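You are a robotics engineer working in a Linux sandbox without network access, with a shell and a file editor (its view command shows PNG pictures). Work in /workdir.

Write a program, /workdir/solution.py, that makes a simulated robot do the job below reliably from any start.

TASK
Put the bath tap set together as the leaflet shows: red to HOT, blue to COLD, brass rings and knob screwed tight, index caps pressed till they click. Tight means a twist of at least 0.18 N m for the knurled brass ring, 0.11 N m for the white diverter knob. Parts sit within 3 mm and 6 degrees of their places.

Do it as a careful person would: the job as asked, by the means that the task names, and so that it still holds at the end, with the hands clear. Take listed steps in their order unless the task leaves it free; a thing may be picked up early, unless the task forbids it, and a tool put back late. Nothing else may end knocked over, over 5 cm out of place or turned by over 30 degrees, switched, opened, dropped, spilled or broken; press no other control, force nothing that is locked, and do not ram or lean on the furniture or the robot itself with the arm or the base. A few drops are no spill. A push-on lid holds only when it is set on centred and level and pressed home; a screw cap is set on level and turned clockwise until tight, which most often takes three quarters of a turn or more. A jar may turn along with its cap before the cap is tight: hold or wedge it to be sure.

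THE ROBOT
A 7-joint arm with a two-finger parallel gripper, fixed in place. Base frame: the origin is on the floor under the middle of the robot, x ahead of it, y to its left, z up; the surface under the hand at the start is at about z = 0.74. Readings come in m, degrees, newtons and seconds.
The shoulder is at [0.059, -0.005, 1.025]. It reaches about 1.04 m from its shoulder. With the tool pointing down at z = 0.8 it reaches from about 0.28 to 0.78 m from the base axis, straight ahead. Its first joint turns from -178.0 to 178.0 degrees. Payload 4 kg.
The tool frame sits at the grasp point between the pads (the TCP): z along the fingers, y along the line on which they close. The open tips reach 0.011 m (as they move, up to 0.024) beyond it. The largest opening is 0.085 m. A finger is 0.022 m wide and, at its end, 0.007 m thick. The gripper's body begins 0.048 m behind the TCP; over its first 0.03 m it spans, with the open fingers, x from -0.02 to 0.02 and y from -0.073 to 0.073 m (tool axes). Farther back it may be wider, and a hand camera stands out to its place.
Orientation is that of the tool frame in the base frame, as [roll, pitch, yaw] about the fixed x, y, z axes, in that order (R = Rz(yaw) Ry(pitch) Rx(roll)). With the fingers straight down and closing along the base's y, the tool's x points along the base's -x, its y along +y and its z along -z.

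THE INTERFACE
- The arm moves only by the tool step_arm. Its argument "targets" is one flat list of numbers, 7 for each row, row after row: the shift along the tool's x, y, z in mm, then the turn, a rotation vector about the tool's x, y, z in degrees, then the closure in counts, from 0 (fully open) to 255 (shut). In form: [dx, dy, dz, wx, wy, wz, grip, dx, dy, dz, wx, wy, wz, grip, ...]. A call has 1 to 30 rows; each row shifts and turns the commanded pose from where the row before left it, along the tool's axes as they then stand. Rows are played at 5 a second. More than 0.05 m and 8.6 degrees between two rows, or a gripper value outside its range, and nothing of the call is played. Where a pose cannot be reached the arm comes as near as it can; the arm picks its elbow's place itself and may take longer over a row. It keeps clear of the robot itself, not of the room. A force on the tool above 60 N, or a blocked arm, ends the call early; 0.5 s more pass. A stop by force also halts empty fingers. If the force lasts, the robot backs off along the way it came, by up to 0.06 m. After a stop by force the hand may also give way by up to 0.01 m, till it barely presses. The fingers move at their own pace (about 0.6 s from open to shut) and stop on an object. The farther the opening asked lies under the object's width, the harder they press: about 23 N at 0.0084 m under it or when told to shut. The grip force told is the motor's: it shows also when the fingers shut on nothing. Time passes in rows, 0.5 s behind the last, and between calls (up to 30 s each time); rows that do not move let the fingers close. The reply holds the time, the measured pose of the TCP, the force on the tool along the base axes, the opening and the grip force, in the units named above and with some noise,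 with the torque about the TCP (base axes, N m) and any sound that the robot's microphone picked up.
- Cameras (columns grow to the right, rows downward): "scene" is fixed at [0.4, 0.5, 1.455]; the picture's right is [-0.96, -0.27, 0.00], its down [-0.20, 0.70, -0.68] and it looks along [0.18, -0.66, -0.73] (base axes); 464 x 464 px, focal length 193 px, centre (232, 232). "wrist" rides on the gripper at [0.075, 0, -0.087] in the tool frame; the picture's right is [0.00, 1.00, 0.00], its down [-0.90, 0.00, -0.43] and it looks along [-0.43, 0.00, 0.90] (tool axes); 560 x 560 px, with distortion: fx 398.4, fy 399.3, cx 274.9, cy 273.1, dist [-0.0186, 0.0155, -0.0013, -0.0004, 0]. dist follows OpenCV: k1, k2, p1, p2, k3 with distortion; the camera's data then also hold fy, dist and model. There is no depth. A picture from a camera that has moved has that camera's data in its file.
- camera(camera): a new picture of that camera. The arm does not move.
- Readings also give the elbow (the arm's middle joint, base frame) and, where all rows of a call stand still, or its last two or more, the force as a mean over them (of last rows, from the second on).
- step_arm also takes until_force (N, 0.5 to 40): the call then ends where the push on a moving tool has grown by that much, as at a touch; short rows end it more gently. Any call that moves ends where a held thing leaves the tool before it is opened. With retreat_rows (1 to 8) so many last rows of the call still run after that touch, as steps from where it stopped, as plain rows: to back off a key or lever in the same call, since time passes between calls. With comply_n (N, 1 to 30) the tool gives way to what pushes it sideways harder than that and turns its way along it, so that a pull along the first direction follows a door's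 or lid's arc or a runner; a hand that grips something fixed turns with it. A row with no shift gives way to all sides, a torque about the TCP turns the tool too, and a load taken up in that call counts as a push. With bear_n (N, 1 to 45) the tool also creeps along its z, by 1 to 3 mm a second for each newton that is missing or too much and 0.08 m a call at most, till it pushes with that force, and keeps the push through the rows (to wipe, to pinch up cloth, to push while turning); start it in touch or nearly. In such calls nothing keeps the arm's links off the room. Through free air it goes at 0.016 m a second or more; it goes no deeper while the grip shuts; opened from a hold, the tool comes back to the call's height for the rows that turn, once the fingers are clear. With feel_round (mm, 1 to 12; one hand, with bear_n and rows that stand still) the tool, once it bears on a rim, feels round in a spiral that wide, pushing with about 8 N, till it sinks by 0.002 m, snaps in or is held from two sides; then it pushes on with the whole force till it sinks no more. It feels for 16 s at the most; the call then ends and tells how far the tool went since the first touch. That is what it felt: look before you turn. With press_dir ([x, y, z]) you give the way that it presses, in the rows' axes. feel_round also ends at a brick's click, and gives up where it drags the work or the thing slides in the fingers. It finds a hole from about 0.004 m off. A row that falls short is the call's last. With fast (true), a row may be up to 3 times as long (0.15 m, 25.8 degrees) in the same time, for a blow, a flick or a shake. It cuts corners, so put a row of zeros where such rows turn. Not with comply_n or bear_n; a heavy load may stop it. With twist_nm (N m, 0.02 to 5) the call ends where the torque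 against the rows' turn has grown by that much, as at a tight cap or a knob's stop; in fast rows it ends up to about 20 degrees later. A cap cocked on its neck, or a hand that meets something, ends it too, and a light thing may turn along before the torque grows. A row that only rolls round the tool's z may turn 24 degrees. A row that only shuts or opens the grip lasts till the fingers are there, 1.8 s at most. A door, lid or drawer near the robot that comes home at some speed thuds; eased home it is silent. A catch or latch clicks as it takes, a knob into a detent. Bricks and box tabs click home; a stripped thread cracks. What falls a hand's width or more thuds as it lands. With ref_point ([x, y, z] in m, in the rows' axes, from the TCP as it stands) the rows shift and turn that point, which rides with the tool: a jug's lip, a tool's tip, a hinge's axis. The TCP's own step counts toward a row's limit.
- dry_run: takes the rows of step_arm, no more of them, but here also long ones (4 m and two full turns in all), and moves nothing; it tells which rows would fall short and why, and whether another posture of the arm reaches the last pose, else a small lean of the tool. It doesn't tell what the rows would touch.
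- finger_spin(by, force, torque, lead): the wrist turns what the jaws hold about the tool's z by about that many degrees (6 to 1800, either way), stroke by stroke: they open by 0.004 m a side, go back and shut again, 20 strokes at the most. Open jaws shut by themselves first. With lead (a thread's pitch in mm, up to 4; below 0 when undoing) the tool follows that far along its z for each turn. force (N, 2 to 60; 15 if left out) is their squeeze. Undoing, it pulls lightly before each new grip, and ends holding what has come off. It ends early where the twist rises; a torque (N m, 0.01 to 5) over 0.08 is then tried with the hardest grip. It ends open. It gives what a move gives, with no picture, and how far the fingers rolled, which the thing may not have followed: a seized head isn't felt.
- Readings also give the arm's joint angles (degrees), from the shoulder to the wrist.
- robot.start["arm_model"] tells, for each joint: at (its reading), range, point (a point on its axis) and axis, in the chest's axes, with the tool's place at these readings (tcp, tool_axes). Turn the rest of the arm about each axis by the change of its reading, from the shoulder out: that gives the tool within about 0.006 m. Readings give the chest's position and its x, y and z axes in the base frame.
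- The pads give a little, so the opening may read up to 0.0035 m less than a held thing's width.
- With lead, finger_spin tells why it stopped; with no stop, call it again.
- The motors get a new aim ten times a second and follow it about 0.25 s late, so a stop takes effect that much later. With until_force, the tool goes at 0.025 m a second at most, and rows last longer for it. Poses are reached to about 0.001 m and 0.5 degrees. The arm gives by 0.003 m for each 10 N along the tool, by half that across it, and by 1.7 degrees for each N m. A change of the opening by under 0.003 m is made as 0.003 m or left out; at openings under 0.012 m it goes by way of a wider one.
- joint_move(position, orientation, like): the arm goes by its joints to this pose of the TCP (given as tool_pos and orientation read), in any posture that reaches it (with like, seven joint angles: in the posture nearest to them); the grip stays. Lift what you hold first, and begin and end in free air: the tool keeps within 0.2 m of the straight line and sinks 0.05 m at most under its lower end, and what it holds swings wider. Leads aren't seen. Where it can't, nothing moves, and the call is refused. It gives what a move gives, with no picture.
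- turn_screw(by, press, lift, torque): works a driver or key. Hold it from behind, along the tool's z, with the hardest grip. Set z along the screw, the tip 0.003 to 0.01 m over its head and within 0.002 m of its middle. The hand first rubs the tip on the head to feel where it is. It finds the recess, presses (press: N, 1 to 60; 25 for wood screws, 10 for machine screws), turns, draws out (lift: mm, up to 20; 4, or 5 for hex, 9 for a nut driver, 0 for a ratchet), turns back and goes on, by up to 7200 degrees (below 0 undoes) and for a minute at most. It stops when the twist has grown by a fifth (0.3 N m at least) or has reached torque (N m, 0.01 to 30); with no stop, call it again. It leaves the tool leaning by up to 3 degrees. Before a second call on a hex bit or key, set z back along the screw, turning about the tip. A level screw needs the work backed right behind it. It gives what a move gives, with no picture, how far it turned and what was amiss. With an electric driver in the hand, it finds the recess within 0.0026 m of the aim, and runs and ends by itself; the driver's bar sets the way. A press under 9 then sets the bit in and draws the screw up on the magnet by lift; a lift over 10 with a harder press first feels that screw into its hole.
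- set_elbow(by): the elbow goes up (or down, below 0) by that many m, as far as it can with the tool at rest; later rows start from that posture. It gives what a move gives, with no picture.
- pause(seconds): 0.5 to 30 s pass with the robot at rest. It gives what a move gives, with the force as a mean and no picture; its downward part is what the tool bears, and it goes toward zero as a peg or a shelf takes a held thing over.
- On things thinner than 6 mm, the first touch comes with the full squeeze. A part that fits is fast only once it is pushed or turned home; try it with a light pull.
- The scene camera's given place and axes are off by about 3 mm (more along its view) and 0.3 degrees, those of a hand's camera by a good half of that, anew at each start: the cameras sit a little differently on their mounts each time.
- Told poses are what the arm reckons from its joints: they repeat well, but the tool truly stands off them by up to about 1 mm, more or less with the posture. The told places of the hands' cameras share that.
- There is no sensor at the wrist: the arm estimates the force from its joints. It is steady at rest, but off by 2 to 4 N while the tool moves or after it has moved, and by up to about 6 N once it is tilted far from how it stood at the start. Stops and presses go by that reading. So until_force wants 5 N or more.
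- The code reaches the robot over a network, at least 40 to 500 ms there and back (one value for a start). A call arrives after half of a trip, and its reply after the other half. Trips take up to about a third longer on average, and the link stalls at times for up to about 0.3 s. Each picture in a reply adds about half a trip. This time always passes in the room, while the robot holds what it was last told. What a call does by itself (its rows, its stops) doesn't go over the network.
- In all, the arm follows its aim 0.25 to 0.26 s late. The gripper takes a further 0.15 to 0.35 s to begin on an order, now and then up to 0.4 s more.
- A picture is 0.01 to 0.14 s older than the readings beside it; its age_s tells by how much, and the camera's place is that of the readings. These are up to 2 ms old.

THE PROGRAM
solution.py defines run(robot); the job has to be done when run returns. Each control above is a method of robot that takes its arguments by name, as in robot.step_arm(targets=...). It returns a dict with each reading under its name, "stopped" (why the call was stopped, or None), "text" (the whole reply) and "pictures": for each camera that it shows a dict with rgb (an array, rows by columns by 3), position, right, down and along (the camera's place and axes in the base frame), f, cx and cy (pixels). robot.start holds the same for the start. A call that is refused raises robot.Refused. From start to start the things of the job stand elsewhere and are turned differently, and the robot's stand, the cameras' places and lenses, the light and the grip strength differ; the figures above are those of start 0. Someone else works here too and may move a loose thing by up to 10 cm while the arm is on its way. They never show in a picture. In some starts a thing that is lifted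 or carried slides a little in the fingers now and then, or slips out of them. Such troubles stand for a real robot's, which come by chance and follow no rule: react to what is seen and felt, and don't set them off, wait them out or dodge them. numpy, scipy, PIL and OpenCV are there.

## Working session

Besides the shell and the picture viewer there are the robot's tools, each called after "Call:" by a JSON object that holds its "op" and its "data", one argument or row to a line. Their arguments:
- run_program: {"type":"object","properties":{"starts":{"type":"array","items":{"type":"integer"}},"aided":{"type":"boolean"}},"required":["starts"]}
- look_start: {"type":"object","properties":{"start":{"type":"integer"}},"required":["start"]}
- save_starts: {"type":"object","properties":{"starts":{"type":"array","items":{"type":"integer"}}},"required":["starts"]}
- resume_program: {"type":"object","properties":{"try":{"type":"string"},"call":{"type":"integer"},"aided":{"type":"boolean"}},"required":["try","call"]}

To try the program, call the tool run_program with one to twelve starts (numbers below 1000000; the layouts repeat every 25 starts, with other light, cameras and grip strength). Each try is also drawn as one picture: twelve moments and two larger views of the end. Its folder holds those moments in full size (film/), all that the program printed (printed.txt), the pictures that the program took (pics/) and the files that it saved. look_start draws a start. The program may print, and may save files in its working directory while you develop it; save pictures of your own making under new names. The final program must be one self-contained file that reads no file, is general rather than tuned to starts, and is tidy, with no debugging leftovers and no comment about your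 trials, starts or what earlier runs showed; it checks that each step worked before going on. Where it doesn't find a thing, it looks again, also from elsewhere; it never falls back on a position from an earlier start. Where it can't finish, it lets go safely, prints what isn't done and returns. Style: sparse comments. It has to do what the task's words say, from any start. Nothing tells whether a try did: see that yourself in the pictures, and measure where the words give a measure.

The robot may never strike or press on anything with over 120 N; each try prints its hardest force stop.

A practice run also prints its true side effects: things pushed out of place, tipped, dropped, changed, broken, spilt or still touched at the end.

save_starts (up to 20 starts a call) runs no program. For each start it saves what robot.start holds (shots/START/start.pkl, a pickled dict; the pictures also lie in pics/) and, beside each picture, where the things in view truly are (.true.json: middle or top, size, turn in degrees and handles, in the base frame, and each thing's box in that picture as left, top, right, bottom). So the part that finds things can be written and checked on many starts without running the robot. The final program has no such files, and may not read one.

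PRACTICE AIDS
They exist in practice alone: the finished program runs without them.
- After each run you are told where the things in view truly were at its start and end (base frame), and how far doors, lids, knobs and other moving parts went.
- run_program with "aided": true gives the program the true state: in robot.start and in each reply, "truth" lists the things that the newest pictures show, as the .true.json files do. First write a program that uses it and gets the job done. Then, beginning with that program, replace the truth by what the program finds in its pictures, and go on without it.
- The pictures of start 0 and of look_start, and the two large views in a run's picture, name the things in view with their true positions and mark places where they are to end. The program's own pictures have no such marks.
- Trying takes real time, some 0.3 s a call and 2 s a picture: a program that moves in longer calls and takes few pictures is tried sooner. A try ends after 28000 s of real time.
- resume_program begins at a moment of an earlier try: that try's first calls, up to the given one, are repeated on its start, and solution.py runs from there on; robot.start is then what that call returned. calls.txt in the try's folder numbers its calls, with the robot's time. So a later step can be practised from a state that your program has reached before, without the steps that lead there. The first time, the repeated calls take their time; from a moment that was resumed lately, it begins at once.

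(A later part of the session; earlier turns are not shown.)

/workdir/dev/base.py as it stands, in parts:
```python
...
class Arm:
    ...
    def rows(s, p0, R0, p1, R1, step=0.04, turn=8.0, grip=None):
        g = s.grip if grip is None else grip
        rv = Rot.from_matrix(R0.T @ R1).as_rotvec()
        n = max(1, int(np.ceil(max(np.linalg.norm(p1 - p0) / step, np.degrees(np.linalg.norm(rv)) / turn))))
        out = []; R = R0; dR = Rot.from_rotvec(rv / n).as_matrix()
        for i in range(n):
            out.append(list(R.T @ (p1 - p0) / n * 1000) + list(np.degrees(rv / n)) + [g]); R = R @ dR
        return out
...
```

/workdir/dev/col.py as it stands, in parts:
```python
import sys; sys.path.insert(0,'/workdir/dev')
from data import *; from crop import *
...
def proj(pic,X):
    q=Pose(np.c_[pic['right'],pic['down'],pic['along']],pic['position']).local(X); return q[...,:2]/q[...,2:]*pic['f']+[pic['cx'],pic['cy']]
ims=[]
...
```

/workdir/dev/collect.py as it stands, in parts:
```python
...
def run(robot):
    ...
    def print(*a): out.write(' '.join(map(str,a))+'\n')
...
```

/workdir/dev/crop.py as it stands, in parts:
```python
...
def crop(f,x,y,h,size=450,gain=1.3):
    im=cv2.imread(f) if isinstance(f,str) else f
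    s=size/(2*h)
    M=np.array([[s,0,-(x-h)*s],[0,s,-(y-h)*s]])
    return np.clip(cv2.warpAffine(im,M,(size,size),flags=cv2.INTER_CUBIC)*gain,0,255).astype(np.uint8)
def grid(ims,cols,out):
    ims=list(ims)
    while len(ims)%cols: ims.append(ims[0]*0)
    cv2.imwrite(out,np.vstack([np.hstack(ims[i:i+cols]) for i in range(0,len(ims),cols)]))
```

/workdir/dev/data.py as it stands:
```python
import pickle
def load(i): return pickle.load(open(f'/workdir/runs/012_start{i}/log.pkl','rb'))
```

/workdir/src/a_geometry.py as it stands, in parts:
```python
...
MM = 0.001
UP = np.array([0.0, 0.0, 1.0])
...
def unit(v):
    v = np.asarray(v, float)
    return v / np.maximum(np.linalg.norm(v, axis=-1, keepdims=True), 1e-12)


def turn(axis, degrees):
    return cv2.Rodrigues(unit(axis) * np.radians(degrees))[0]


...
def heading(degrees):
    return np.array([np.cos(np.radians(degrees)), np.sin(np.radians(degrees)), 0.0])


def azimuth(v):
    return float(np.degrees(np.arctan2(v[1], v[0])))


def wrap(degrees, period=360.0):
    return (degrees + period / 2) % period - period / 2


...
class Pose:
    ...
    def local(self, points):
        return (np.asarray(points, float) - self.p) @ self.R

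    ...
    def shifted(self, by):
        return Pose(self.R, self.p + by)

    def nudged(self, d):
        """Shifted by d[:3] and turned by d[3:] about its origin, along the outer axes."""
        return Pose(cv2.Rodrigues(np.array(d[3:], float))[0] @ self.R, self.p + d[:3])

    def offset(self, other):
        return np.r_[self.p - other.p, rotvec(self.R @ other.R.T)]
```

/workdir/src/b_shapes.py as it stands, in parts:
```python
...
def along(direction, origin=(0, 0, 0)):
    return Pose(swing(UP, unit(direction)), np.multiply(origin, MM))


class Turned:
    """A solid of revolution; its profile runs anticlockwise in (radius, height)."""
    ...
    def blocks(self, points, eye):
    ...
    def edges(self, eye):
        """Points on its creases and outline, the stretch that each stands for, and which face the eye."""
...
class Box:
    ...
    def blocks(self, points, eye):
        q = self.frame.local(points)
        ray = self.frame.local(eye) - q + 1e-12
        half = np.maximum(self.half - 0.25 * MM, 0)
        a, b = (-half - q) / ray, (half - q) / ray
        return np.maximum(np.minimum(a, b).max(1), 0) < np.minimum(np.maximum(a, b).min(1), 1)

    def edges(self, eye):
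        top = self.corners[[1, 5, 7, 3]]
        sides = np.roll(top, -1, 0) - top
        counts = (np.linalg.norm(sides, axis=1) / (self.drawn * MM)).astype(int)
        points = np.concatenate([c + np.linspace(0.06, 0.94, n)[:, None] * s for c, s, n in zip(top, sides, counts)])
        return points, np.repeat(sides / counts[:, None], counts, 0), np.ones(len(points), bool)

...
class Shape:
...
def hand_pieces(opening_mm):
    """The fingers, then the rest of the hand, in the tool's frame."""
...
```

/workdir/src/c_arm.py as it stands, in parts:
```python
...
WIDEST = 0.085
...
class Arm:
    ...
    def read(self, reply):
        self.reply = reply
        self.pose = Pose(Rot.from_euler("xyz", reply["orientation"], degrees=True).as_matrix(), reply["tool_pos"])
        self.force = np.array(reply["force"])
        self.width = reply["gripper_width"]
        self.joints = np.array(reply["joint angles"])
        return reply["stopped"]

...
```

View /workdir/v/a.png

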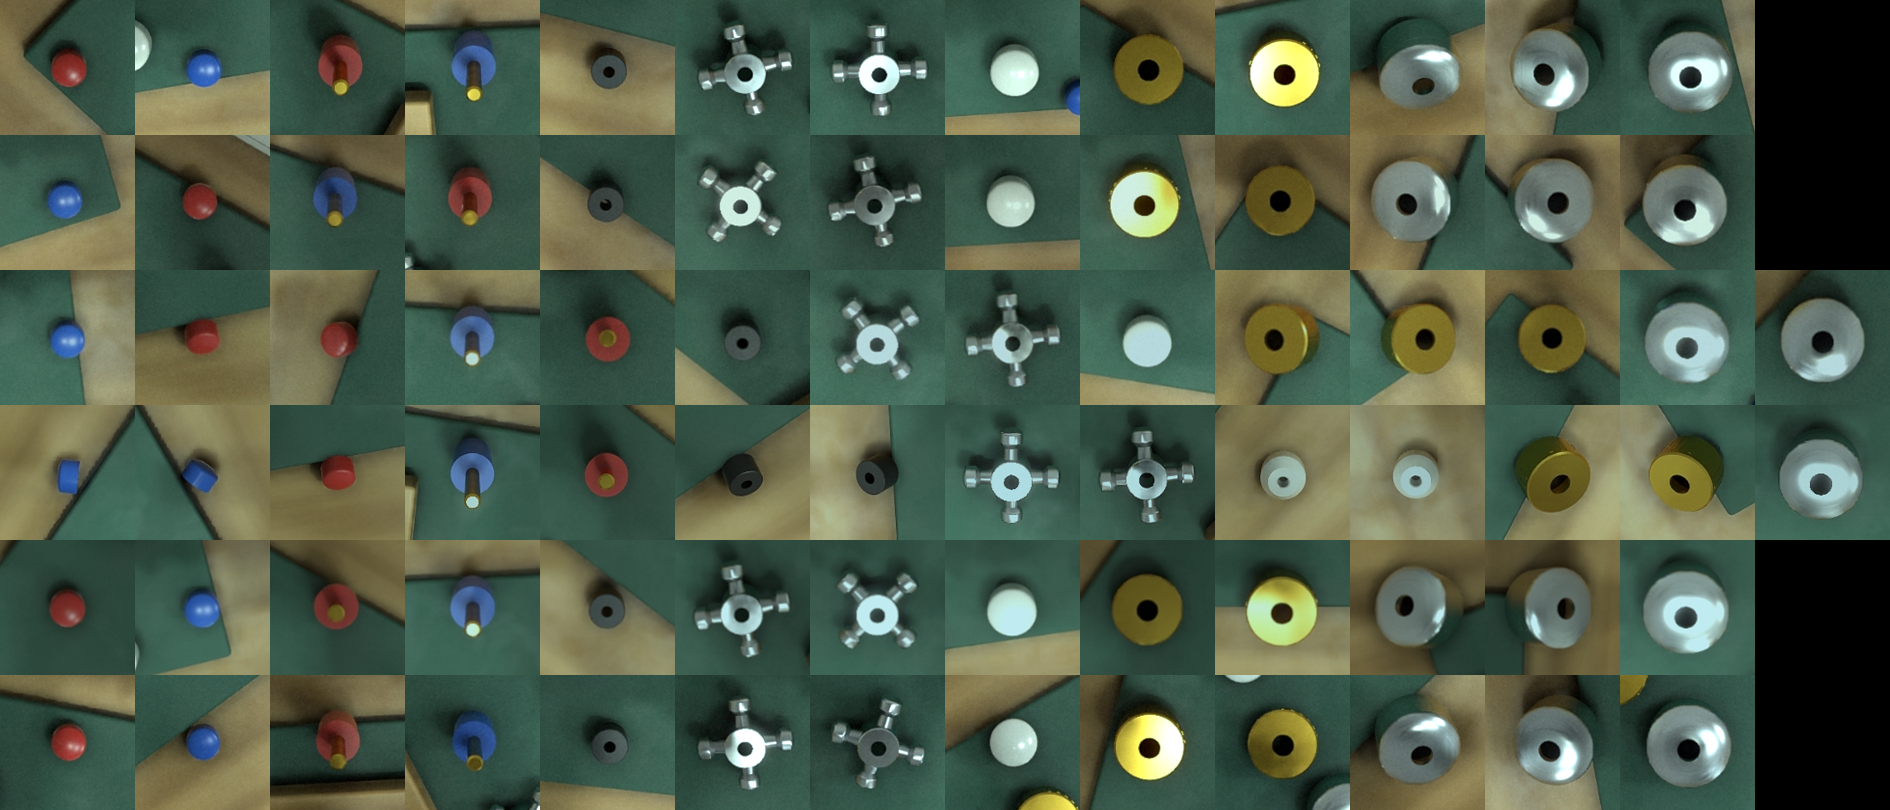

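```bash
cd /workdir && cat > src/d_view.py <<'EOF'
# ---------------------------------------------------------------- pictures

class Lens:
    """What has been learnt about a camera during this run."""

    def __init__(self):
        self.mount = Pose()
        self.gain = np.ones(3)
        self.slack = 18


class View:
    def __init__(self, picture, lens, tool=None, opening=WIDEST):
        self.picture, self.lens, self.tool, self.opening = picture, lens, tool, opening
        u, _, vt = np.linalg.svd(np.c_[picture["right"], picture["down"], picture["along"]])
        self.told = Pose(u @ vt, picture["position"])
        self.image = cv2.GaussianBlur(picture["rgb"].astype(np.float32), (0, 0), 0.7)
        self.scale = np.array([picture["f"], picture.get("fy", picture["f"])])
        self.centre = np.array([picture["cx"], picture["cy"]])
        self.dist = np.array(picture.get("dist", np.zeros(5)), float)
        self.update()

    def update(self):
        self.pose = self.told @ self.lens.mount
        self.memo = {}
        self.free = np.ones(self.image.shape[:2], np.uint8)
        self.free[3:-3, 3:-3] = 0
        if self.tool is not None:
            hand = self.silhouette(hand_pieces(round(self.opening / MM))[:11], self.tool)
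            self.free |= cv2.dilate(hand, np.ones((2 * self.lens.slack + 1,) * 2, np.uint8))
        self.free = 1 - self.free

    def project(self, points, pose=None):
        q = (pose or self.pose).local(points)
        x, y = [np.clip(q[..., i] / np.maximum(q[..., 2], 0.01), -3, 3) for i in (0, 1)]
        k1, k2, p1, p2 = self.dist[:4]
        r = x * x + y * y
        g = 1 + k1 * r + k2 * r * r
        return np.stack([x * g + 2 * p1 * x * y + p2 * (r + 2 * x * x),
                         y * g + 2 * p2 * x * y + p1 * (r + 2 * y * y)], -1) * self.scale + self.centre

    def ground(self, pixels, z):
        """Where the rays through the pixels meet the level z."""
        flat = cv2.undistortPoints(((np.reshape(pixels, (-1, 1, 2)) - self.centre) / self.scale), np.eye(3), self.dist)
        rays = np.c_[flat[:, 0], np.ones(len(flat))] @ self.pose.R.T
        return self.pose.p + rays * (z - self.pose.p[2]) / np.minimum(rays[:, 2:], -0.05)

    def pick(self, layer, pixels):
        column, row = np.clip(np.round(pixels), 0, len(layer) - 1).astype(int).T
        return layer[row, column].T

    def shows(self, points):
        return self.pick(self.free, self.project(points)) > 0

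    def density(self, point):
        """Pixels per metre at that place."""
        return self.scale[0] / np.linalg.norm(point - self.pose.p)

    def silhouette(self, pieces, pose):
        mask = np.zeros(self.image.shape[:2], np.uint8)
        for piece in pieces:
            hull = cv2.convexHull(np.round(self.project(pose(piece.corners)) * 8).astype(np.int32))
            cv2.fillConvexPoly(mask, hull, 1, cv2.LINE_8, 3)
        return mask

    def contour(self, shape, pose, others=()):
        """The shape's edge points that nothing hides: in its own frame, in pixels, and their steps in pixels."""
        points, steps = shape.edges(pose.local(self.pose.p))
        world = pose(points)
        pixels = self.project(world)
        keep = self.pick(self.free, pixels) > 0
        for other, where in others:
            keep[keep] = ~other.blocks(where.local(world[keep]), where.local(self.pose.p))
        ahead = self.project(pose(points[keep] + 0.01 * steps[keep]))
        return points[keep], pixels[keep], (ahead - pixels[keep]) * 100

    def slopes(self, pixels, across, reach):
        """The change of colour per pixel, at half-pixel steps along `across`."""
        offsets = np.arange(-reach - 1, reach + 1.01, 0.5)
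        spots = (pixels[:, None] + across[:, None] * offsets[:, None]).astype(np.float32)
        aside = (across[:, None, ::-1] * [1, -1]).astype(np.float32)
        line = sum(cv2.remap(self.image, spots + k * aside, None, cv2.INTER_LINEAR) for k in (-1, 0, 1)) / 3
        slope = np.linalg.norm((line[:, 2:] - line[:, :-2]) * self.lens.gain, axis=2)
        return offsets[1:-1], slope, self.pick(self.free, spots[:, 1:-1])

    def match(self, pixels, steps, reach):
        """For each point: the edge's normal, how far along it the picture's edge lies, and a weight."""
        across = unit(steps)[:, ::-1] * [-1, 1]
        offsets, slope, free = self.slopes(pixels, across, reach)
        before, here, after = slope[:, :-2], slope[:, 1:-1], slope[:, 2:]
        offsets = offsets[1:-1]
        merit = ((here >= before) & (here >= after)) * free[:, 1:-1] * np.minimum(here, 25)
        merit = merit * np.exp(-0.5 * (offsets / (0.6 * reach)) ** 2)
        best = np.arange(len(pixels)), merit.argmax(1)
        a, b, c = before[best], here[best], after[best]
        miss = offsets[best[1]] + np.clip(0.25 * (a - c) / np.minimum(a - 2 * b + c, -1e-6), -0.25, 0.25)
        weight = np.clip((b - 3) / 12, 0, 1) * (merit[best] > 0) / (1 + (miss / (0.3 * reach)) ** 2)
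        return across, miss, weight * np.minimum(np.linalg.norm(steps, axis=1), 8) / 3


def fit(shape, views, place, start, spread, reaches, others=()):
    """The values near `start` (give or take `spread`) for which place(values) lays the shape on the pictures' edges."""
    values = np.array(start, float)
    prior = np.diag(1 / np.square(spread))
    for reach in reaches:
        pose = place(values)
        tried = [place(values + 1e-5 * e) for e in np.eye(len(values))]
        normal, pull = prior.copy(), prior @ (start - values)
        for view in views:
            points, pixels, steps = view.contour(shape, pose, others)
            if len(points):
                across, miss, weight = view.match(pixels, steps, reach)
                rate = ((view.project(np.array([p(points) for p in tried])) - pixels) * across).sum(2) / 1e-5
                normal += (rate * weight) @ rate.T
                pull += rate @ (weight * miss)
        values = values + np.linalg.solve(normal, pull)
    return values
EOF
cat > dev/lib.py <<'EOF'
import sys, time, glob, os, json; sys.path.insert(0,'/workdir/dev')
from data import *; from crop import *
for f in sorted(glob.glob('/workdir/src/*.py')): exec(compile(open(f).read(),f,'exec'))
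np.set_printoptions(precision=3,suppress=True,linewidth=200)
def mkviews(d,lens): return [View(l['pic'],lens,Pose(l['R'],l['p']),l['w']) for l in d['log'] if l['tag']!='hand']
def draw(v,sh,pose,size=300,h=None,others=(),text=None):
    P,uv,_=v.contour(sh,pose,others); a=v.project(pose(sh.corners)); c=(a.max(0)+a.min(0))/2; h=h or max(20,(a.max(0)-a.min(0)).max()*0.65)
    im=crop((255*np.clip(v.picture['rgb'][...,::-1]/255,0,1)**0.75).astype(np.uint8),c[0],c[1],h,size,1)
    for q in (uv-c+h)*size/2/h: cv2.circle(im,(int(q[0]*16),int(q[1]*16)),16,(255,0,255),-1,cv2.LINE_AA,4)
    if text: cv2.putText(im,text,(2,11),0,0.4,(0,255,255),1)
    return im
def bundle(groups,make,par,free,reaches,own=0.0003):
    """groups: dicts(views,pose,free6,cal(bool)); fits the dims in common"""
    par=dict(par)
    def alle(sh,eye): return [np.concatenate(x) for x in zip(*[p.edges(eye) for p in sh.pieces if p.drawn])]
    for reach in reaches:
        sh=make(par); shs=[make({**par,k:par[k]+0.01}) for k in free]; K=len(free)
        HH=np.eye(K)/0.5**2; gg=np.zeros(K); back=[]; rms=[]
        for G in groups:
            vs=G['views']; pose=G['pose']; nv=len(vs); rows=[];rs=[];ws=[]
            for iv,v in enumerate(vs):
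                v.own=getattr(v,'own',np.zeros(3)); v.pose=(v.told@v.lens.mount).shifted(v.own)
                eye=pose.local(v.pose.p); P,T,m=alle(sh,eye); m[m]=~sh.blocks(P[m],eye); m&=v.shows(pose(P))
                if not m.any(): continue
                X=pose(P[m]); uv=v.project(X); n,r,w=v.match(uv,(v.project(pose(P[m]+0.01*T[m]))-uv)*100,reach)
                Gr=np.stack([((v.project(X+e*1e-5)-uv)*n).sum(1)/1e-5 for e in np.eye(3)],1)
                Jp=np.c_[Gr,np.cross(X-pose.p,Gr)]; Jw=-np.c_[Gr,np.cross(X-v.pose.p,Gr)]; Jc=np.c_[Jw[:,:3]@v.pose.R,Jw[:,3:]@v.pose.R]
                Jd=[]
                for s2 in shs:
                    P2=alle(s2,eye)[0]; Jd.append((((P2[m]-P[m])@pose.R.T)*Gr).sum(1)/0.01 if len(P2)==len(P) else np.zeros(m.sum()))
                Jo=np.zeros((len(r),3*nv)); Jo[:,3*iv:3*iv+3]=Jw[:,:3]
                rows.append(np.c_[np.array(Jd).reshape(K,len(r)).T,Jp,Jc,Jo]); rs.append(r); ws.append(w)
            J=np.vstack(rows); r=np.concatenate(rs); w=np.concatenate(ws); rms.append(np.sqrt((w*r*r).sum()/w.sum()))
            cal=vs[0].lens.mount.offset(Pose())
            sig=np.r_[np.where(G['free'],1,1e-7),np.array([.003]*3+[.004]*3) if G.get('cal') else [1e-7]*6,[own]*3*nv]
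            cur=np.r_[np.zeros(6),cal*bool(G.get('cal')),np.concatenate([v.own for v in vs])]
            H=J.T@(J*w[:,None]); g=J.T@(w*r); H[K:,K:]+=np.diag(1/sig**2); g[K:]-=cur/sig**2
            A=np.linalg.solve(H[K:,K:],np.c_[H[K:,:K],g[K:]]); HH+=H[:K,:K]-H[:K,K:]@A[:,:K]; gg+=g[:K]-H[:K,K:]@A[:,K]; back.append(A)
        dd=np.linalg.solve(HH,gg) if K else np.zeros(0)
        for k,x in zip(free,dd): par[k]+=x
        for G,A in zip(groups,back):
            d=A[:,K]-A[:,:K]@dd; G['pose']=G['pose'].nudged(d[:6])
            if G.get('cal'): L=G['views'][0].lens; L.mount=L.mount.nudged(d[6:12])
            for iv,v in enumerate(G['views']): v.own=v.own+d[12+3*iv:15+3*iv]; v.pose=(v.told@v.lens.mount).shifted(v.own)
    print({k:round(float(par[k]),2) for k in par},'rms',np.round(rms,2)[:14])
    return par
EOF
cat > dev/m_body2.py <<'EOF'
exec(open('/workdir/dev/lib.py').read())
def make(d):
    ps=[]
    for sx in (-1,1):
        f=Pose(None,[sx*d['X']*MM,0,0])
        ps.append(Turned([(0,d['zb']),(d['rf'],d['zb']),(d['rp'],d['zf']),(d['rp'],d['zs']),(d['rn'],d['zs']),(d['rn'],d['zn']),(d['ri'],d['zn']),(d['ri'],d['zi']),(0,d['zi'])],f,crease=30))
        ps.append(Box((sx*d['lx']-d['lw'],sx*d['lx']+d['lw']),(d['ly0'],d['ly1']),(22,d['zl']),drawn=3))
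    ps.append(Turned([(0,55),(d['rb'],66),(d['rb'],d['zboss']),(d['rpin'],d['zboss']),(d['rpin'],103.5),(1.5,d['ztip']),(0,d['ztip'])],crease=60))
    ps.append(rod(d['rbar'],-50,50,along([1,0,0],[0,0,d['zbar']]),drawn=False))
    ps.append(Box((-d['bx'],d['bx']),(-d['by'],d['by']),(0,d['bz']),drawn=5))
    ps.append(rod(12,0,125,along([0,-1,0.1],[0,0,50]),drawn=False))
    return Shape(*ps)
par=dict(X=75,zb=22,zl=22.4,rf=30,rp=25,zf=31,zs=72,rn=17.4,zn=84,ri=13.7,zi=58,lx=75,lw=25,ly0=-47,ly1=-33,rb=14,zboss=78,rpin=2.9,ztip=105,rbar=15,zbar=48,bx=125,by=50,bz=22)
groups=[]
for i in range(12):
    d=load(i); L=Lens(); vs=mkviews(d,L); b=[t for t in d['truth'] if 'body' in t['name']][0]
    p=np.array(b['centre'])+0.04*heading(b['yaw']+90); p[2]=0.75
    groups.append(dict(views=vs[1:4]+vs[5:10],pose=Pose(turn(UP,b['yaw']),p),free=[1,1,0,0,0,1],cal=True,p0=p,yaw=b['yaw']))
bundle(groups,make,par,[],[9,7,5,4,3,2])
p=bundle(groups,make,par,[k for k in par if k not in ('X','zn','rbar','zbar','zi','ztip')],[3,2,2,2,2])
for G in groups: print((G['pose'].p-G['p0'])*1000,round(wrap(azimuth(G['pose'].R[:,0])-G['yaw']),1),G['views'][0].lens.mount.offset(Pose())*[1e3,1e3,1e3,57.3,57.3,57.3],np.abs([v.own for v in G['views']]).max(0)*1000)
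pickle.dump([(G['pose'].R,G['pose'].p,G['views'][0].lens.mount.offset(Pose())) for G in groups],open('v/cal.pkl','wb'))
sh=make(p); grid([draw(groups[i]['views'][j],sh,groups[i]['pose'],700,h=260) for i,j in ((1,4),(7,5),(4,6),(10,7))],2,'v/a.png')
EOF
time python3 dev/m_body2.py
```

```text
{'X': 75.0, 'zb': 22.0, 'zl': 22.4, 'rf': 30.0, 'rp': 25.0, 'zf': 31.0, 'zs': 72.0, 'rn': 17.4, 'zn': 84.0, 'ri': 13.7, 'zi': 58.0, 'lx': 75.0, 'lw': 25.0, 'ly0': -47.0, 'ly1': -33.0, 'rb': 14.0, 'zboss': 78.0, 'rpin': 2.9, 'ztip': 105.0, 'rbar': 15.0, 'zbar': 48.0, 'bx': 125.0, 'by': 50.0, 'bz': 22.0} rms [0.44 0.43 0.47 0.44 0.45 0.46 0.54 0.45 0.46 0.52 0.45 0.46]
{'X': 75.0, 'zb': 26.09, 'zl': 22.43, 'rf': 29.98, 'rp': 25.05, 'zf': 31.51, 'zs': 72.15, 'rn': 17.41, 'zn': 84.0, 'ri': 13.82, 'zi': 58.0, 'lx': 75.04, 'lw': 24.94, 'ly0': -46.91, 'ly1': -32.97, 'rb': 13.99, 'zboss': 78.38, 'rpin': 2.91, 'ztip': 105.0, 'rbar': 15.0, 'zbar': 48.0, 'bx': 124.87, 'by': 49.95, 'bz': 20.05} rms [0.28 0.28 0.34 0.29 0.33 0.29 0.37 0.29 0.31 0.4  0.3  0.32]
[ 0.501  0.669 -0.   ] 0.2 [-0.483 -0.607  1.618  0.001 -0.15  -0.064] [0.103 0.21  0.154]
[-0.053  0.65  -0.   ] 0.4 [-2.117 -1.609 -3.462  0.022  0.173  0.003] [0.224 0.206 0.286]
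[ 0.241  0.303 -0.   ] 0.1 [ 0.98   0.829 -1.118 -0.195  0.139 -0.062] [0.27  0.143 0.289]
[-0.839  0.059 -0.   ] 0.3 [-0.319  0.39  -2.915 -0.057 -0.104 -0.039] [0.207 0.215 0.291]
[-0.132 -0.274 -0.   ] 0.3 [ 0.356 -0.653  1.543  0.078  0.021 -0.079] [0.246 0.352 0.429]
[ 0.042  0.1   -0.   ] -0.3 [ 0.526 -0.031  1.784  0.025  0.038  0.038] [0.16  0.214 0.279]
[ 0.162  0.366 -0.   ] -0.0 [-2.657 -1.631  2.431  0.144  0.097 -0.026] [1.415 0.519 0.825]
[-0.804  0.321 -0.   ] 0.2 [ 0.536 -1.195  0.101 -0.006 -0.084  0.133] [0.208 0.153 0.26 ]
[-0.18  -0.138  0.   ] -0.2 [ 0.129 -1.138  4.585 -0.068  0.105 -0.001] [0.23  0.292 0.432]
[ 0.062 -0.636 -0.   ] -0.0 [ 2.275 -1.333  0.511 -0.081 -0.062  0.237] [0.294 0.451 0.279]
[ 0.552 -0.38   0.   ] 0.3 [-1.546 -0.57   0.061 -0.093  0.147  0.08 ] [0.391 0.448 0.321]
[-0.762 -0.831  0.   ] 0.2 [ 0.981 -1.724  4.433  0.065  0.005 -0.028] [0.241 0.349 0.29 ]
real	0m20.388s
user	0m30.564s
sys	0m0.731s
```

View /workdir/v/a.png

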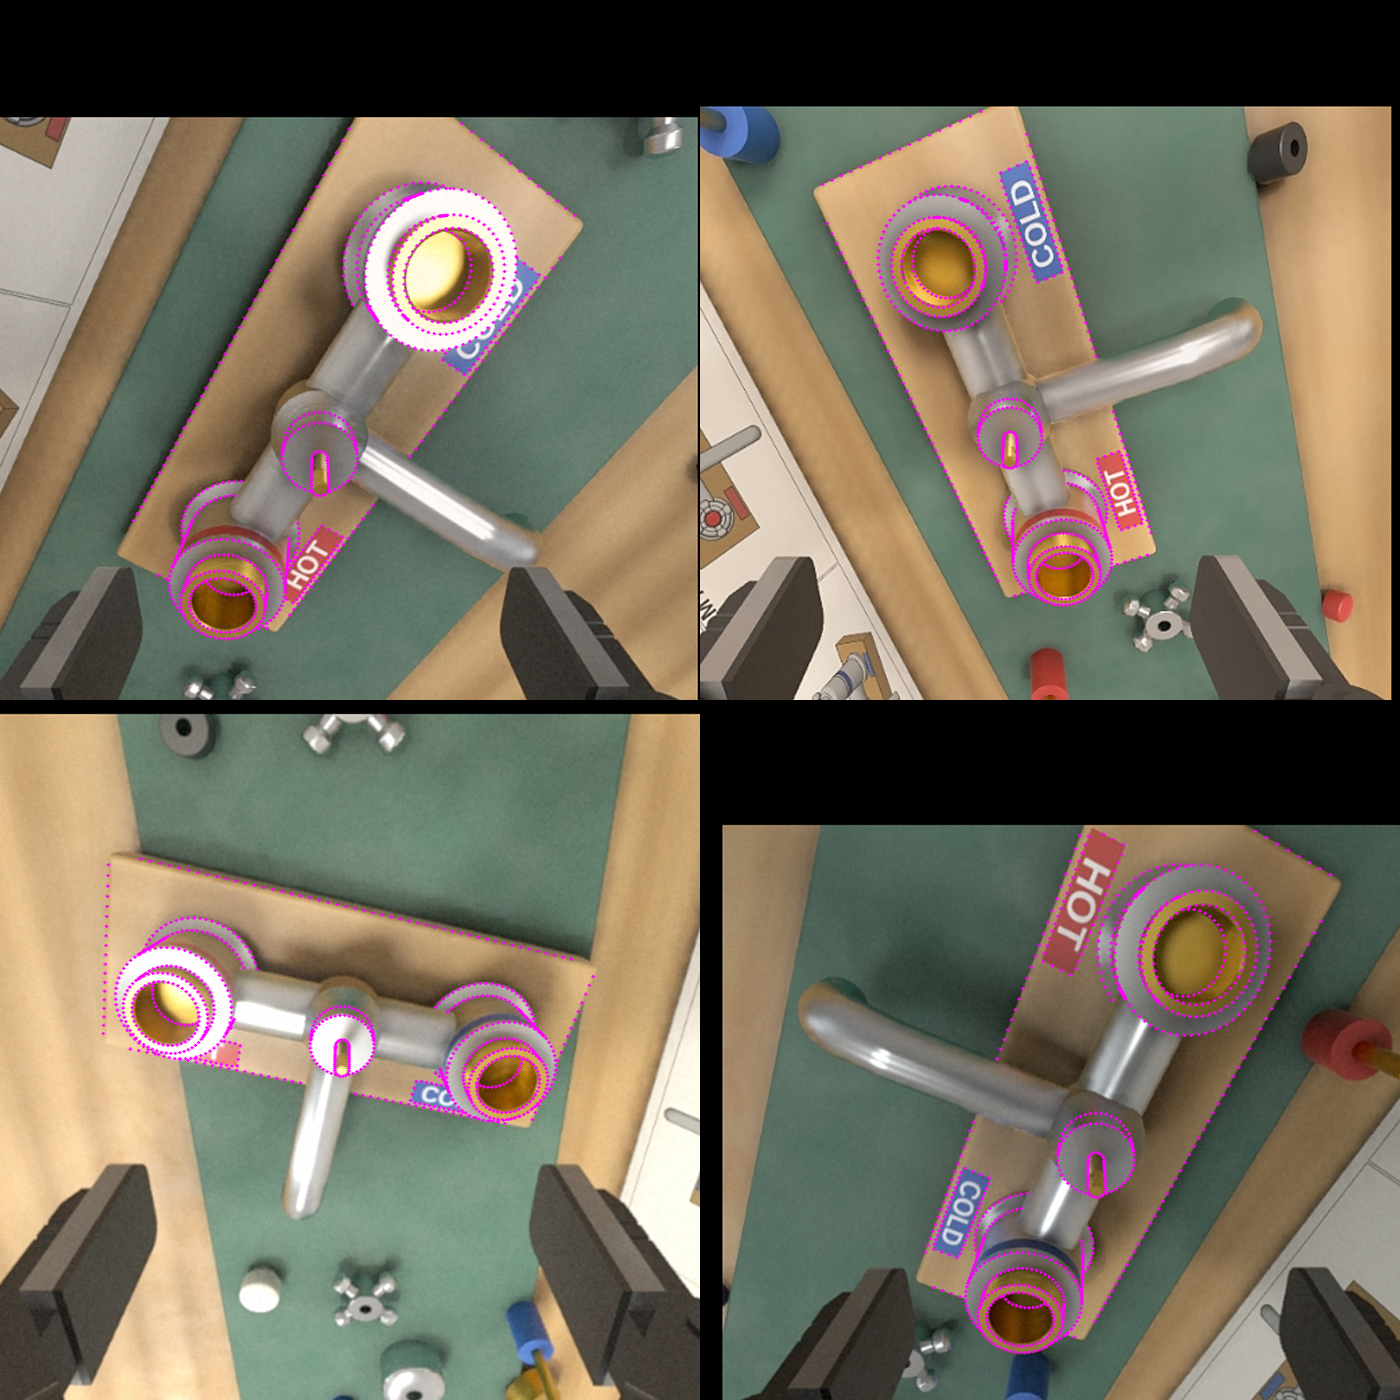

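```bash
cd /workdir && ls -la src dev && cat src/a_geometry.py src/b_shapes.py
```

```text
dev:
total 64
drwxr-xr-x  2 agent agent 4096 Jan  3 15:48 .
drwxr-xr-x 10 agent agent 4096 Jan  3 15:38 ..
-rw-r--r--  1 agent agent 4789 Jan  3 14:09 base.py
-rw-r--r--  1 agent agent 1558 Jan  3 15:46 col.py
-rw-r--r--  1 agent agent 3948 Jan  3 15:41 collect.py
-rw-r--r--  1 agent agent  462 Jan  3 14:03 crop.py
-rw-r--r--  1 agent agent   96 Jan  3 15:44 data.py
-rw-r--r--  1 agent agent 4377 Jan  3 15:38 fitdev.py
-rw-r--r--  1 agent agent 1795 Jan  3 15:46 hand.py
-rw-r--r--  1 agent agent 3483 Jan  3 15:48 lib.py
-rw-r--r--  1 agent agent 1452 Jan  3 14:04 m_body.py
-rw-r--r--  1 agent agent 1920 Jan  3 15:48 m_body2.py
-rw-r--r--  1 agent agent 3035 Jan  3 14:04 m_parts.py
-rw-r--r--  1 agent agent  614 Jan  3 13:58 sheet.py

src:
total 40
drwxr-xr-x  2 agent agent 4096 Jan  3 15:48 .
drwxr-xr-x 10 agent agent 4096 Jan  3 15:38 ..
-rw-r--r--  1 agent agent 2091 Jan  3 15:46 a_geometry.py
-rw-r--r--  1 agent agent 8547 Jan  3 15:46 b_shapes.py
-rw-r--r--  1 agent agent 5014 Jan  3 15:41 c_arm.py
-rw-r--r--  1 agent agent 5956 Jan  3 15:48 d_view.py
from functools import lru_cache
from itertools import product

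import cv2
import numpy as np
from scipy.spatial.transform import Rotation as Rot

MM = 0.001
UP = np.array([0.0, 0.0, 1.0])


# ---------------------------------------------------------------- geometry

def unit(v):
    v = np.asarray(v, float)
    return v / np.maximum(np.linalg.norm(v, axis=-1, keepdims=True), 1e-12)


def turn(axis, degrees):
    return cv2.Rodrigues(unit(axis) * np.radians(degrees))[0]


def rotvec(R):
    return Rot.from_matrix(R).as_rotvec()


def heading(degrees):
    return np.array([np.cos(np.radians(degrees)), np.sin(np.radians(degrees)), 0.0])


def azimuth(v):
    return float(np.degrees(np.arctan2(v[1], v[0])))


def wrap(degrees, period=360.0):
    return (degrees + period / 2) % period - period / 2


def angle(a, b):
    return float(np.degrees(np.arccos(np.clip(unit(a) @ unit(b), -1, 1))))


def swing(a, b):
    """The smallest rotation that takes direction a to direction b."""
    axis = np.cross(a, b)
    if np.linalg.norm(axis) < 1e-9:
        axis = np.cross(a, [0.36, 0.48, 0.8])
    return turn(axis, angle(a, b))


class Pose:
    def __init__(self, R=None, p=(0, 0, 0)):
        self.R = np.eye(3) if R is None else np.array(R, float)
        self.p = np.array(p, float)

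    def __matmul__(self, other):
        return Pose(self.R @ other.R, self.R @ other.p + self.p)

    def __call__(self, points):
        return np.asarray(points, float) @ self.R.T + self.p

    def local(self, points):
        return (np.asarray(points, float) - self.p) @ self.R

    @property
    def inv(self):
        return Pose(self.R.T, -self.R.T @ self.p)

    @property
    def axis(self):
        return self.R[:, 2]

    def shifted(self, by):
        return Pose(self.R, self.p + by)

    def nudged(self, d):
        """Shifted by d[:3] and turned by d[3:] about its origin, along the outer axes."""
        return Pose(cv2.Rodrigues(np.array(d[3:], float))[0] @ self.R, self.p + d[:3])

    def offset(self, other):
        return np.r_[self.p - other.p, rotvec(self.R @ other.R.T)]
# ---------------------------------------------------------------- shapes (sizes in mm)

def along(direction, origin=(0, 0, 0)):
    return Pose(swing(UP, unit(direction)), np.multiply(origin, MM))


class Turned:
    """A solid of revolution; its profile runs anticlockwise in (radius, height)."""

    def __init__(self, profile, frame=Pose(), crease=40, drawn=True):
        self.frame, self.drawn = frame, drawn
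        v = self.profile = np.array(profile, float) * MM
        self.step = np.roll(v, -1, 0) - v
        d = unit(self.step)
        self.normal = np.c_[d[:, 1], -d[:, 0]]
        self.sharp = (d * np.roll(d, 1, 0)).sum(1) < np.cos(np.radians(crease))
        self.core = v - unit(self.normal + np.roll(self.normal, 1, 0)) * 0.25 * MM
        self.core[v[:, 0] == 0, 0] = 0
        counts = np.where(v[:, 0] > 0, np.clip(v[:, 0] / MM * 3.2, 16, 64), 0).astype(int)
        self.ring = np.repeat(np.arange(len(v)), counts)
        a = np.concatenate([np.arange(n) * 2 * np.pi / n for n in counts if n])
        r, z = v[self.ring].T
        self.ring_points = np.c_[r * np.cos(a), r * np.sin(a), z]
        self.ring_steps = np.c_[-np.sin(a), np.cos(a), 0 * a] * (2 * np.pi * r / counts[self.ring])[:, None]
        counts = np.where((d[:, 1] > 0.2) & (v[:, 0] + self.step[:, 0] / 2 > 0),
                          np.linalg.norm(self.step, axis=1) / (2 * MM) + 0.5, 0).astype(int)
        self.side = np.tile(np.repeat(np.arange(len(v)), counts), 2)
        self.side_at = np.tile(np.concatenate([(np.arange(n) + 0.5) / max(n, 1) for n in counts]), 2)
        self.side_share = 1 / counts[self.side]
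        self.corners = frame(self.ring_points[::2])

    def distance(self, points):
        q = self.frame.local(points)
        low, high = self.profile[:, 1].min(), self.profile[:, 1].max()
        out = np.hypot(q[..., 0], q[..., 1]) - self.profile[:, 0].max()
        over = np.abs(q[..., 2] - (low + high) / 2) - (high - low) / 2
        return np.hypot(np.maximum(out, 0), np.maximum(over, 0)) + np.minimum(np.maximum(out, over), 0)

    def blocks(self, points, eye):
        q = self.frame.local(points)
        ray = self.frame.local(eye) - q
        r, z = self.core.T
        dr, dz = (np.roll(self.core, -1, 0) - self.core).T
        dz = np.where(np.abs(dz) < 1e-7, 1e-7, dz)
        # A ray meets a band of the surface where t = t0 + t1 * s, with s running along the band.
        rise = np.where(np.abs(ray[:, 2:]) < 1e-5, 1e-5, ray[:, 2:])
        t0, t1 = (z - q[:, 2:]) / rise, dz / rise
        qq, qr, rr = [(u[:, :2] * w[:, :2]).sum(1)[:, None] for u, w in ((q, q), (q, ray), (ray, ray))]
        a = rr * t1 ** 2 - dr ** 2 + 1e-20
        b = (qr + rr * t0) * t1 - r * dr
        square = b * b - a * (qq + 2 * qr * t0 + rr * t0 ** 2 - r ** 2)
        s = (-b + np.sqrt(np.abs(square)) * np.array([1, -1])[:, None, None]) / a
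        t = t0 + t1 * s
        return ((square > 0) & (s >= 0) & (s <= 1) & (t > 0) & (t < 1)).any((0, 2))

    def edges(self, eye):
        """Points on its creases and outline, the stretch that each stands for, and which face the eye."""
        e = self.frame.local(eye)
        k = self.ring
        r, z = self.profile[k].T
        to_eye = np.c_[self.ring_points[:, :2] @ e[:2] / r - r, e[2] - z]
        after, before = [(to_eye * self.normal[i]).sum(1) > 0 for i in (k, k - 1)]
        shown = (after ^ before) | (after & before & self.sharp[k])
        k = self.side
        r, z = (self.profile[k] + self.step[k] * self.side_at[:, None]).T
        c = (r - self.normal[k, 1] / self.normal[k, 0] * (e[2] - z)) / (np.hypot(e[0], e[1]) + 1e-9)
        a = np.arctan2(e[1], e[0]) + np.repeat([1, -1], len(k) // 2) * np.arccos(np.clip(c, -1, 1))
        dr, dz = self.step[k].T * self.side_share
        points = np.r_[self.ring_points, np.c_[r * np.cos(a), r * np.sin(a), z]]
        steps = np.r_[self.ring_steps, np.c_[dr * np.cos(a), dr * np.sin(a), dz]]
        return self.frame(points), steps @ self.frame.R.T, np.r_[shown, np.abs(c) < 1]

    def skin(self, spacing):
        points = []
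        for start, step in zip(self.profile, self.step):
            for r, z in start + step * np.arange(0, 1, spacing / np.linalg.norm(step))[:, None]:
                a = np.linspace(0, 2 * np.pi, int(7 * r / spacing) + 1, endpoint=False)
                points.append(np.c_[r * np.cos(a), r * np.sin(a), z + 0 * a])
        return self.frame(np.concatenate(points))


def rod(radius, low, high, frame=Pose(), drawn=True):
    return Turned([(0, low), (radius, low), (radius, high), (0, high)], frame, drawn=drawn)


class Box:
    """Only the border of its top is drawn, with a point every `drawn` mm."""

    def __init__(self, x, y, z, frame=Pose(), drawn=0):
        spans = np.sort([x, y, z]) * MM
        self.frame = frame @ Pose(p=spans.mean(1))
        self.half = (spans[:, 1] - spans[:, 0]) / 2
        self.drawn = drawn
        self.corners = self.frame(np.array(list(product((-1, 1), repeat=3))) * self.half)

    def distance(self, points):
        q = np.abs(self.frame.local(points)) - self.half
        return np.linalg.norm(np.maximum(q, 0), axis=-1) + np.minimum(q.max(-1), 0)

    def blocks(self, points, eye):
        q = self.frame.local(points)
        ray = self.frame.local(eye) - q + 1e-12
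        half = np.maximum(self.half - 0.25 * MM, 0)
        a, b = (-half - q) / ray, (half - q) / ray
        return np.maximum(np.minimum(a, b).max(1), 0) < np.minimum(np.maximum(a, b).min(1), 1)

    def edges(self, eye):
        top = self.corners[[1, 5, 7, 3]]
        sides = np.roll(top, -1, 0) - top
        counts = (np.linalg.norm(sides, axis=1) / (self.drawn * MM)).astype(int)
        points = np.concatenate([c + np.linspace(0.06, 0.94, n)[:, None] * s for c, s, n in zip(top, sides, counts)])
        return points, np.repeat(sides / counts[:, None], counts, 0), np.ones(len(points), bool)

    def skin(self, spacing):
        axes = [np.linspace(-1, 1, int(2 * h / spacing) + 2) for h in self.half]
        grid = np.array(list(product(*axes)))
        return self.frame(grid[np.abs(grid).max(1) == 1] * self.half)


class Shape:
    def __init__(self, *pieces):
        self.pieces = pieces
        self.corners = np.concatenate([piece.corners for piece in pieces])
        self.middle = (self.corners.max(0) + self.corners.min(0)) / 2
        self.size = np.linalg.norm(self.corners - self.middle, axis=1).max()
        self.seen = {}

    def distance(self, points):
        return np.min([piece.distance(points) for piece in self.pieces], 0)

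    def blocks(self, points, eye):
        return np.any([piece.blocks(points, eye) for piece in self.pieces], 0)

    def edges(self, eye):
        key = tuple(np.round(eye / (4 * MM)))
        if key not in self.seen:
            if len(self.seen) > 1500:
                self.seen.clear()
            points, steps, shown = map(np.concatenate, zip(*[p.edges(eye) for p in self.pieces if p.drawn]))
            shown[shown] = ~self.blocks(points[shown], eye)
            self.seen[key] = points[shown], steps[shown]
        return self.seen[key]


def tip_depth(opening):
    """How far the finger tips reach beyond the TCP."""
    return np.sqrt(0.0575 ** 2 - (opening / 2 - 0.0055) ** 2) - 0.033


@lru_cache(None)
def hand_pieces(opening_mm):
    """The fingers, then the rest of the hand, in the tool's frame."""
    y, z = opening_mm / 2, tip_depth(opening_mm * MM) / MM

    def link(half_width, half_thick, a, b):
        d = np.subtract(b, a)
        frame = Pose(turn([1, 0, 0], np.degrees(np.arctan2(-d[0], d[1]))), np.array([0, *a]) * MM)
        return Box((-half_width, half_width), (-half_thick, half_thick), (-5, np.hypot(*d) + 5), frame)
    boxes = []
    for s in (-1, 1):
        boxes += [Box((-11, 11), (s * y, s * (y + 7.5)), (z - 38, z)),
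                  link(10, 3.5, (s * (y + 7), z - 13), (s * (y + 12), z - 42)),
                  link(14, 6, (s * (y + 8), z - 45), (s * (y + 25), z - 51)),
                  link(19.5, 6, (s * 12.7, -77), (s * (y + 8), z - 45)),
                  link(14, 6, (s * (56 + y / 7), -64 - y / 1.9), (s * (y + 25), z - 51))]
    return boxes + [Box((-20, 20), (-28, 28), (-80, -52)),
                    Box((-28, 28), (-40, 40), (-100, -75)),
                    rod(39, -140, -92), rod(46, -330, -140),
                    Box((-57, -38), (-16, 16), (-120, -84)),
                    Box((-15, 15), (-15, 15), (-26, 0), Pose(turn([0, 1, 0], -25.5), (0.075, 0, -0.087))),
                    Box((40, 85), (-48, 48), (-200, -145))]
```

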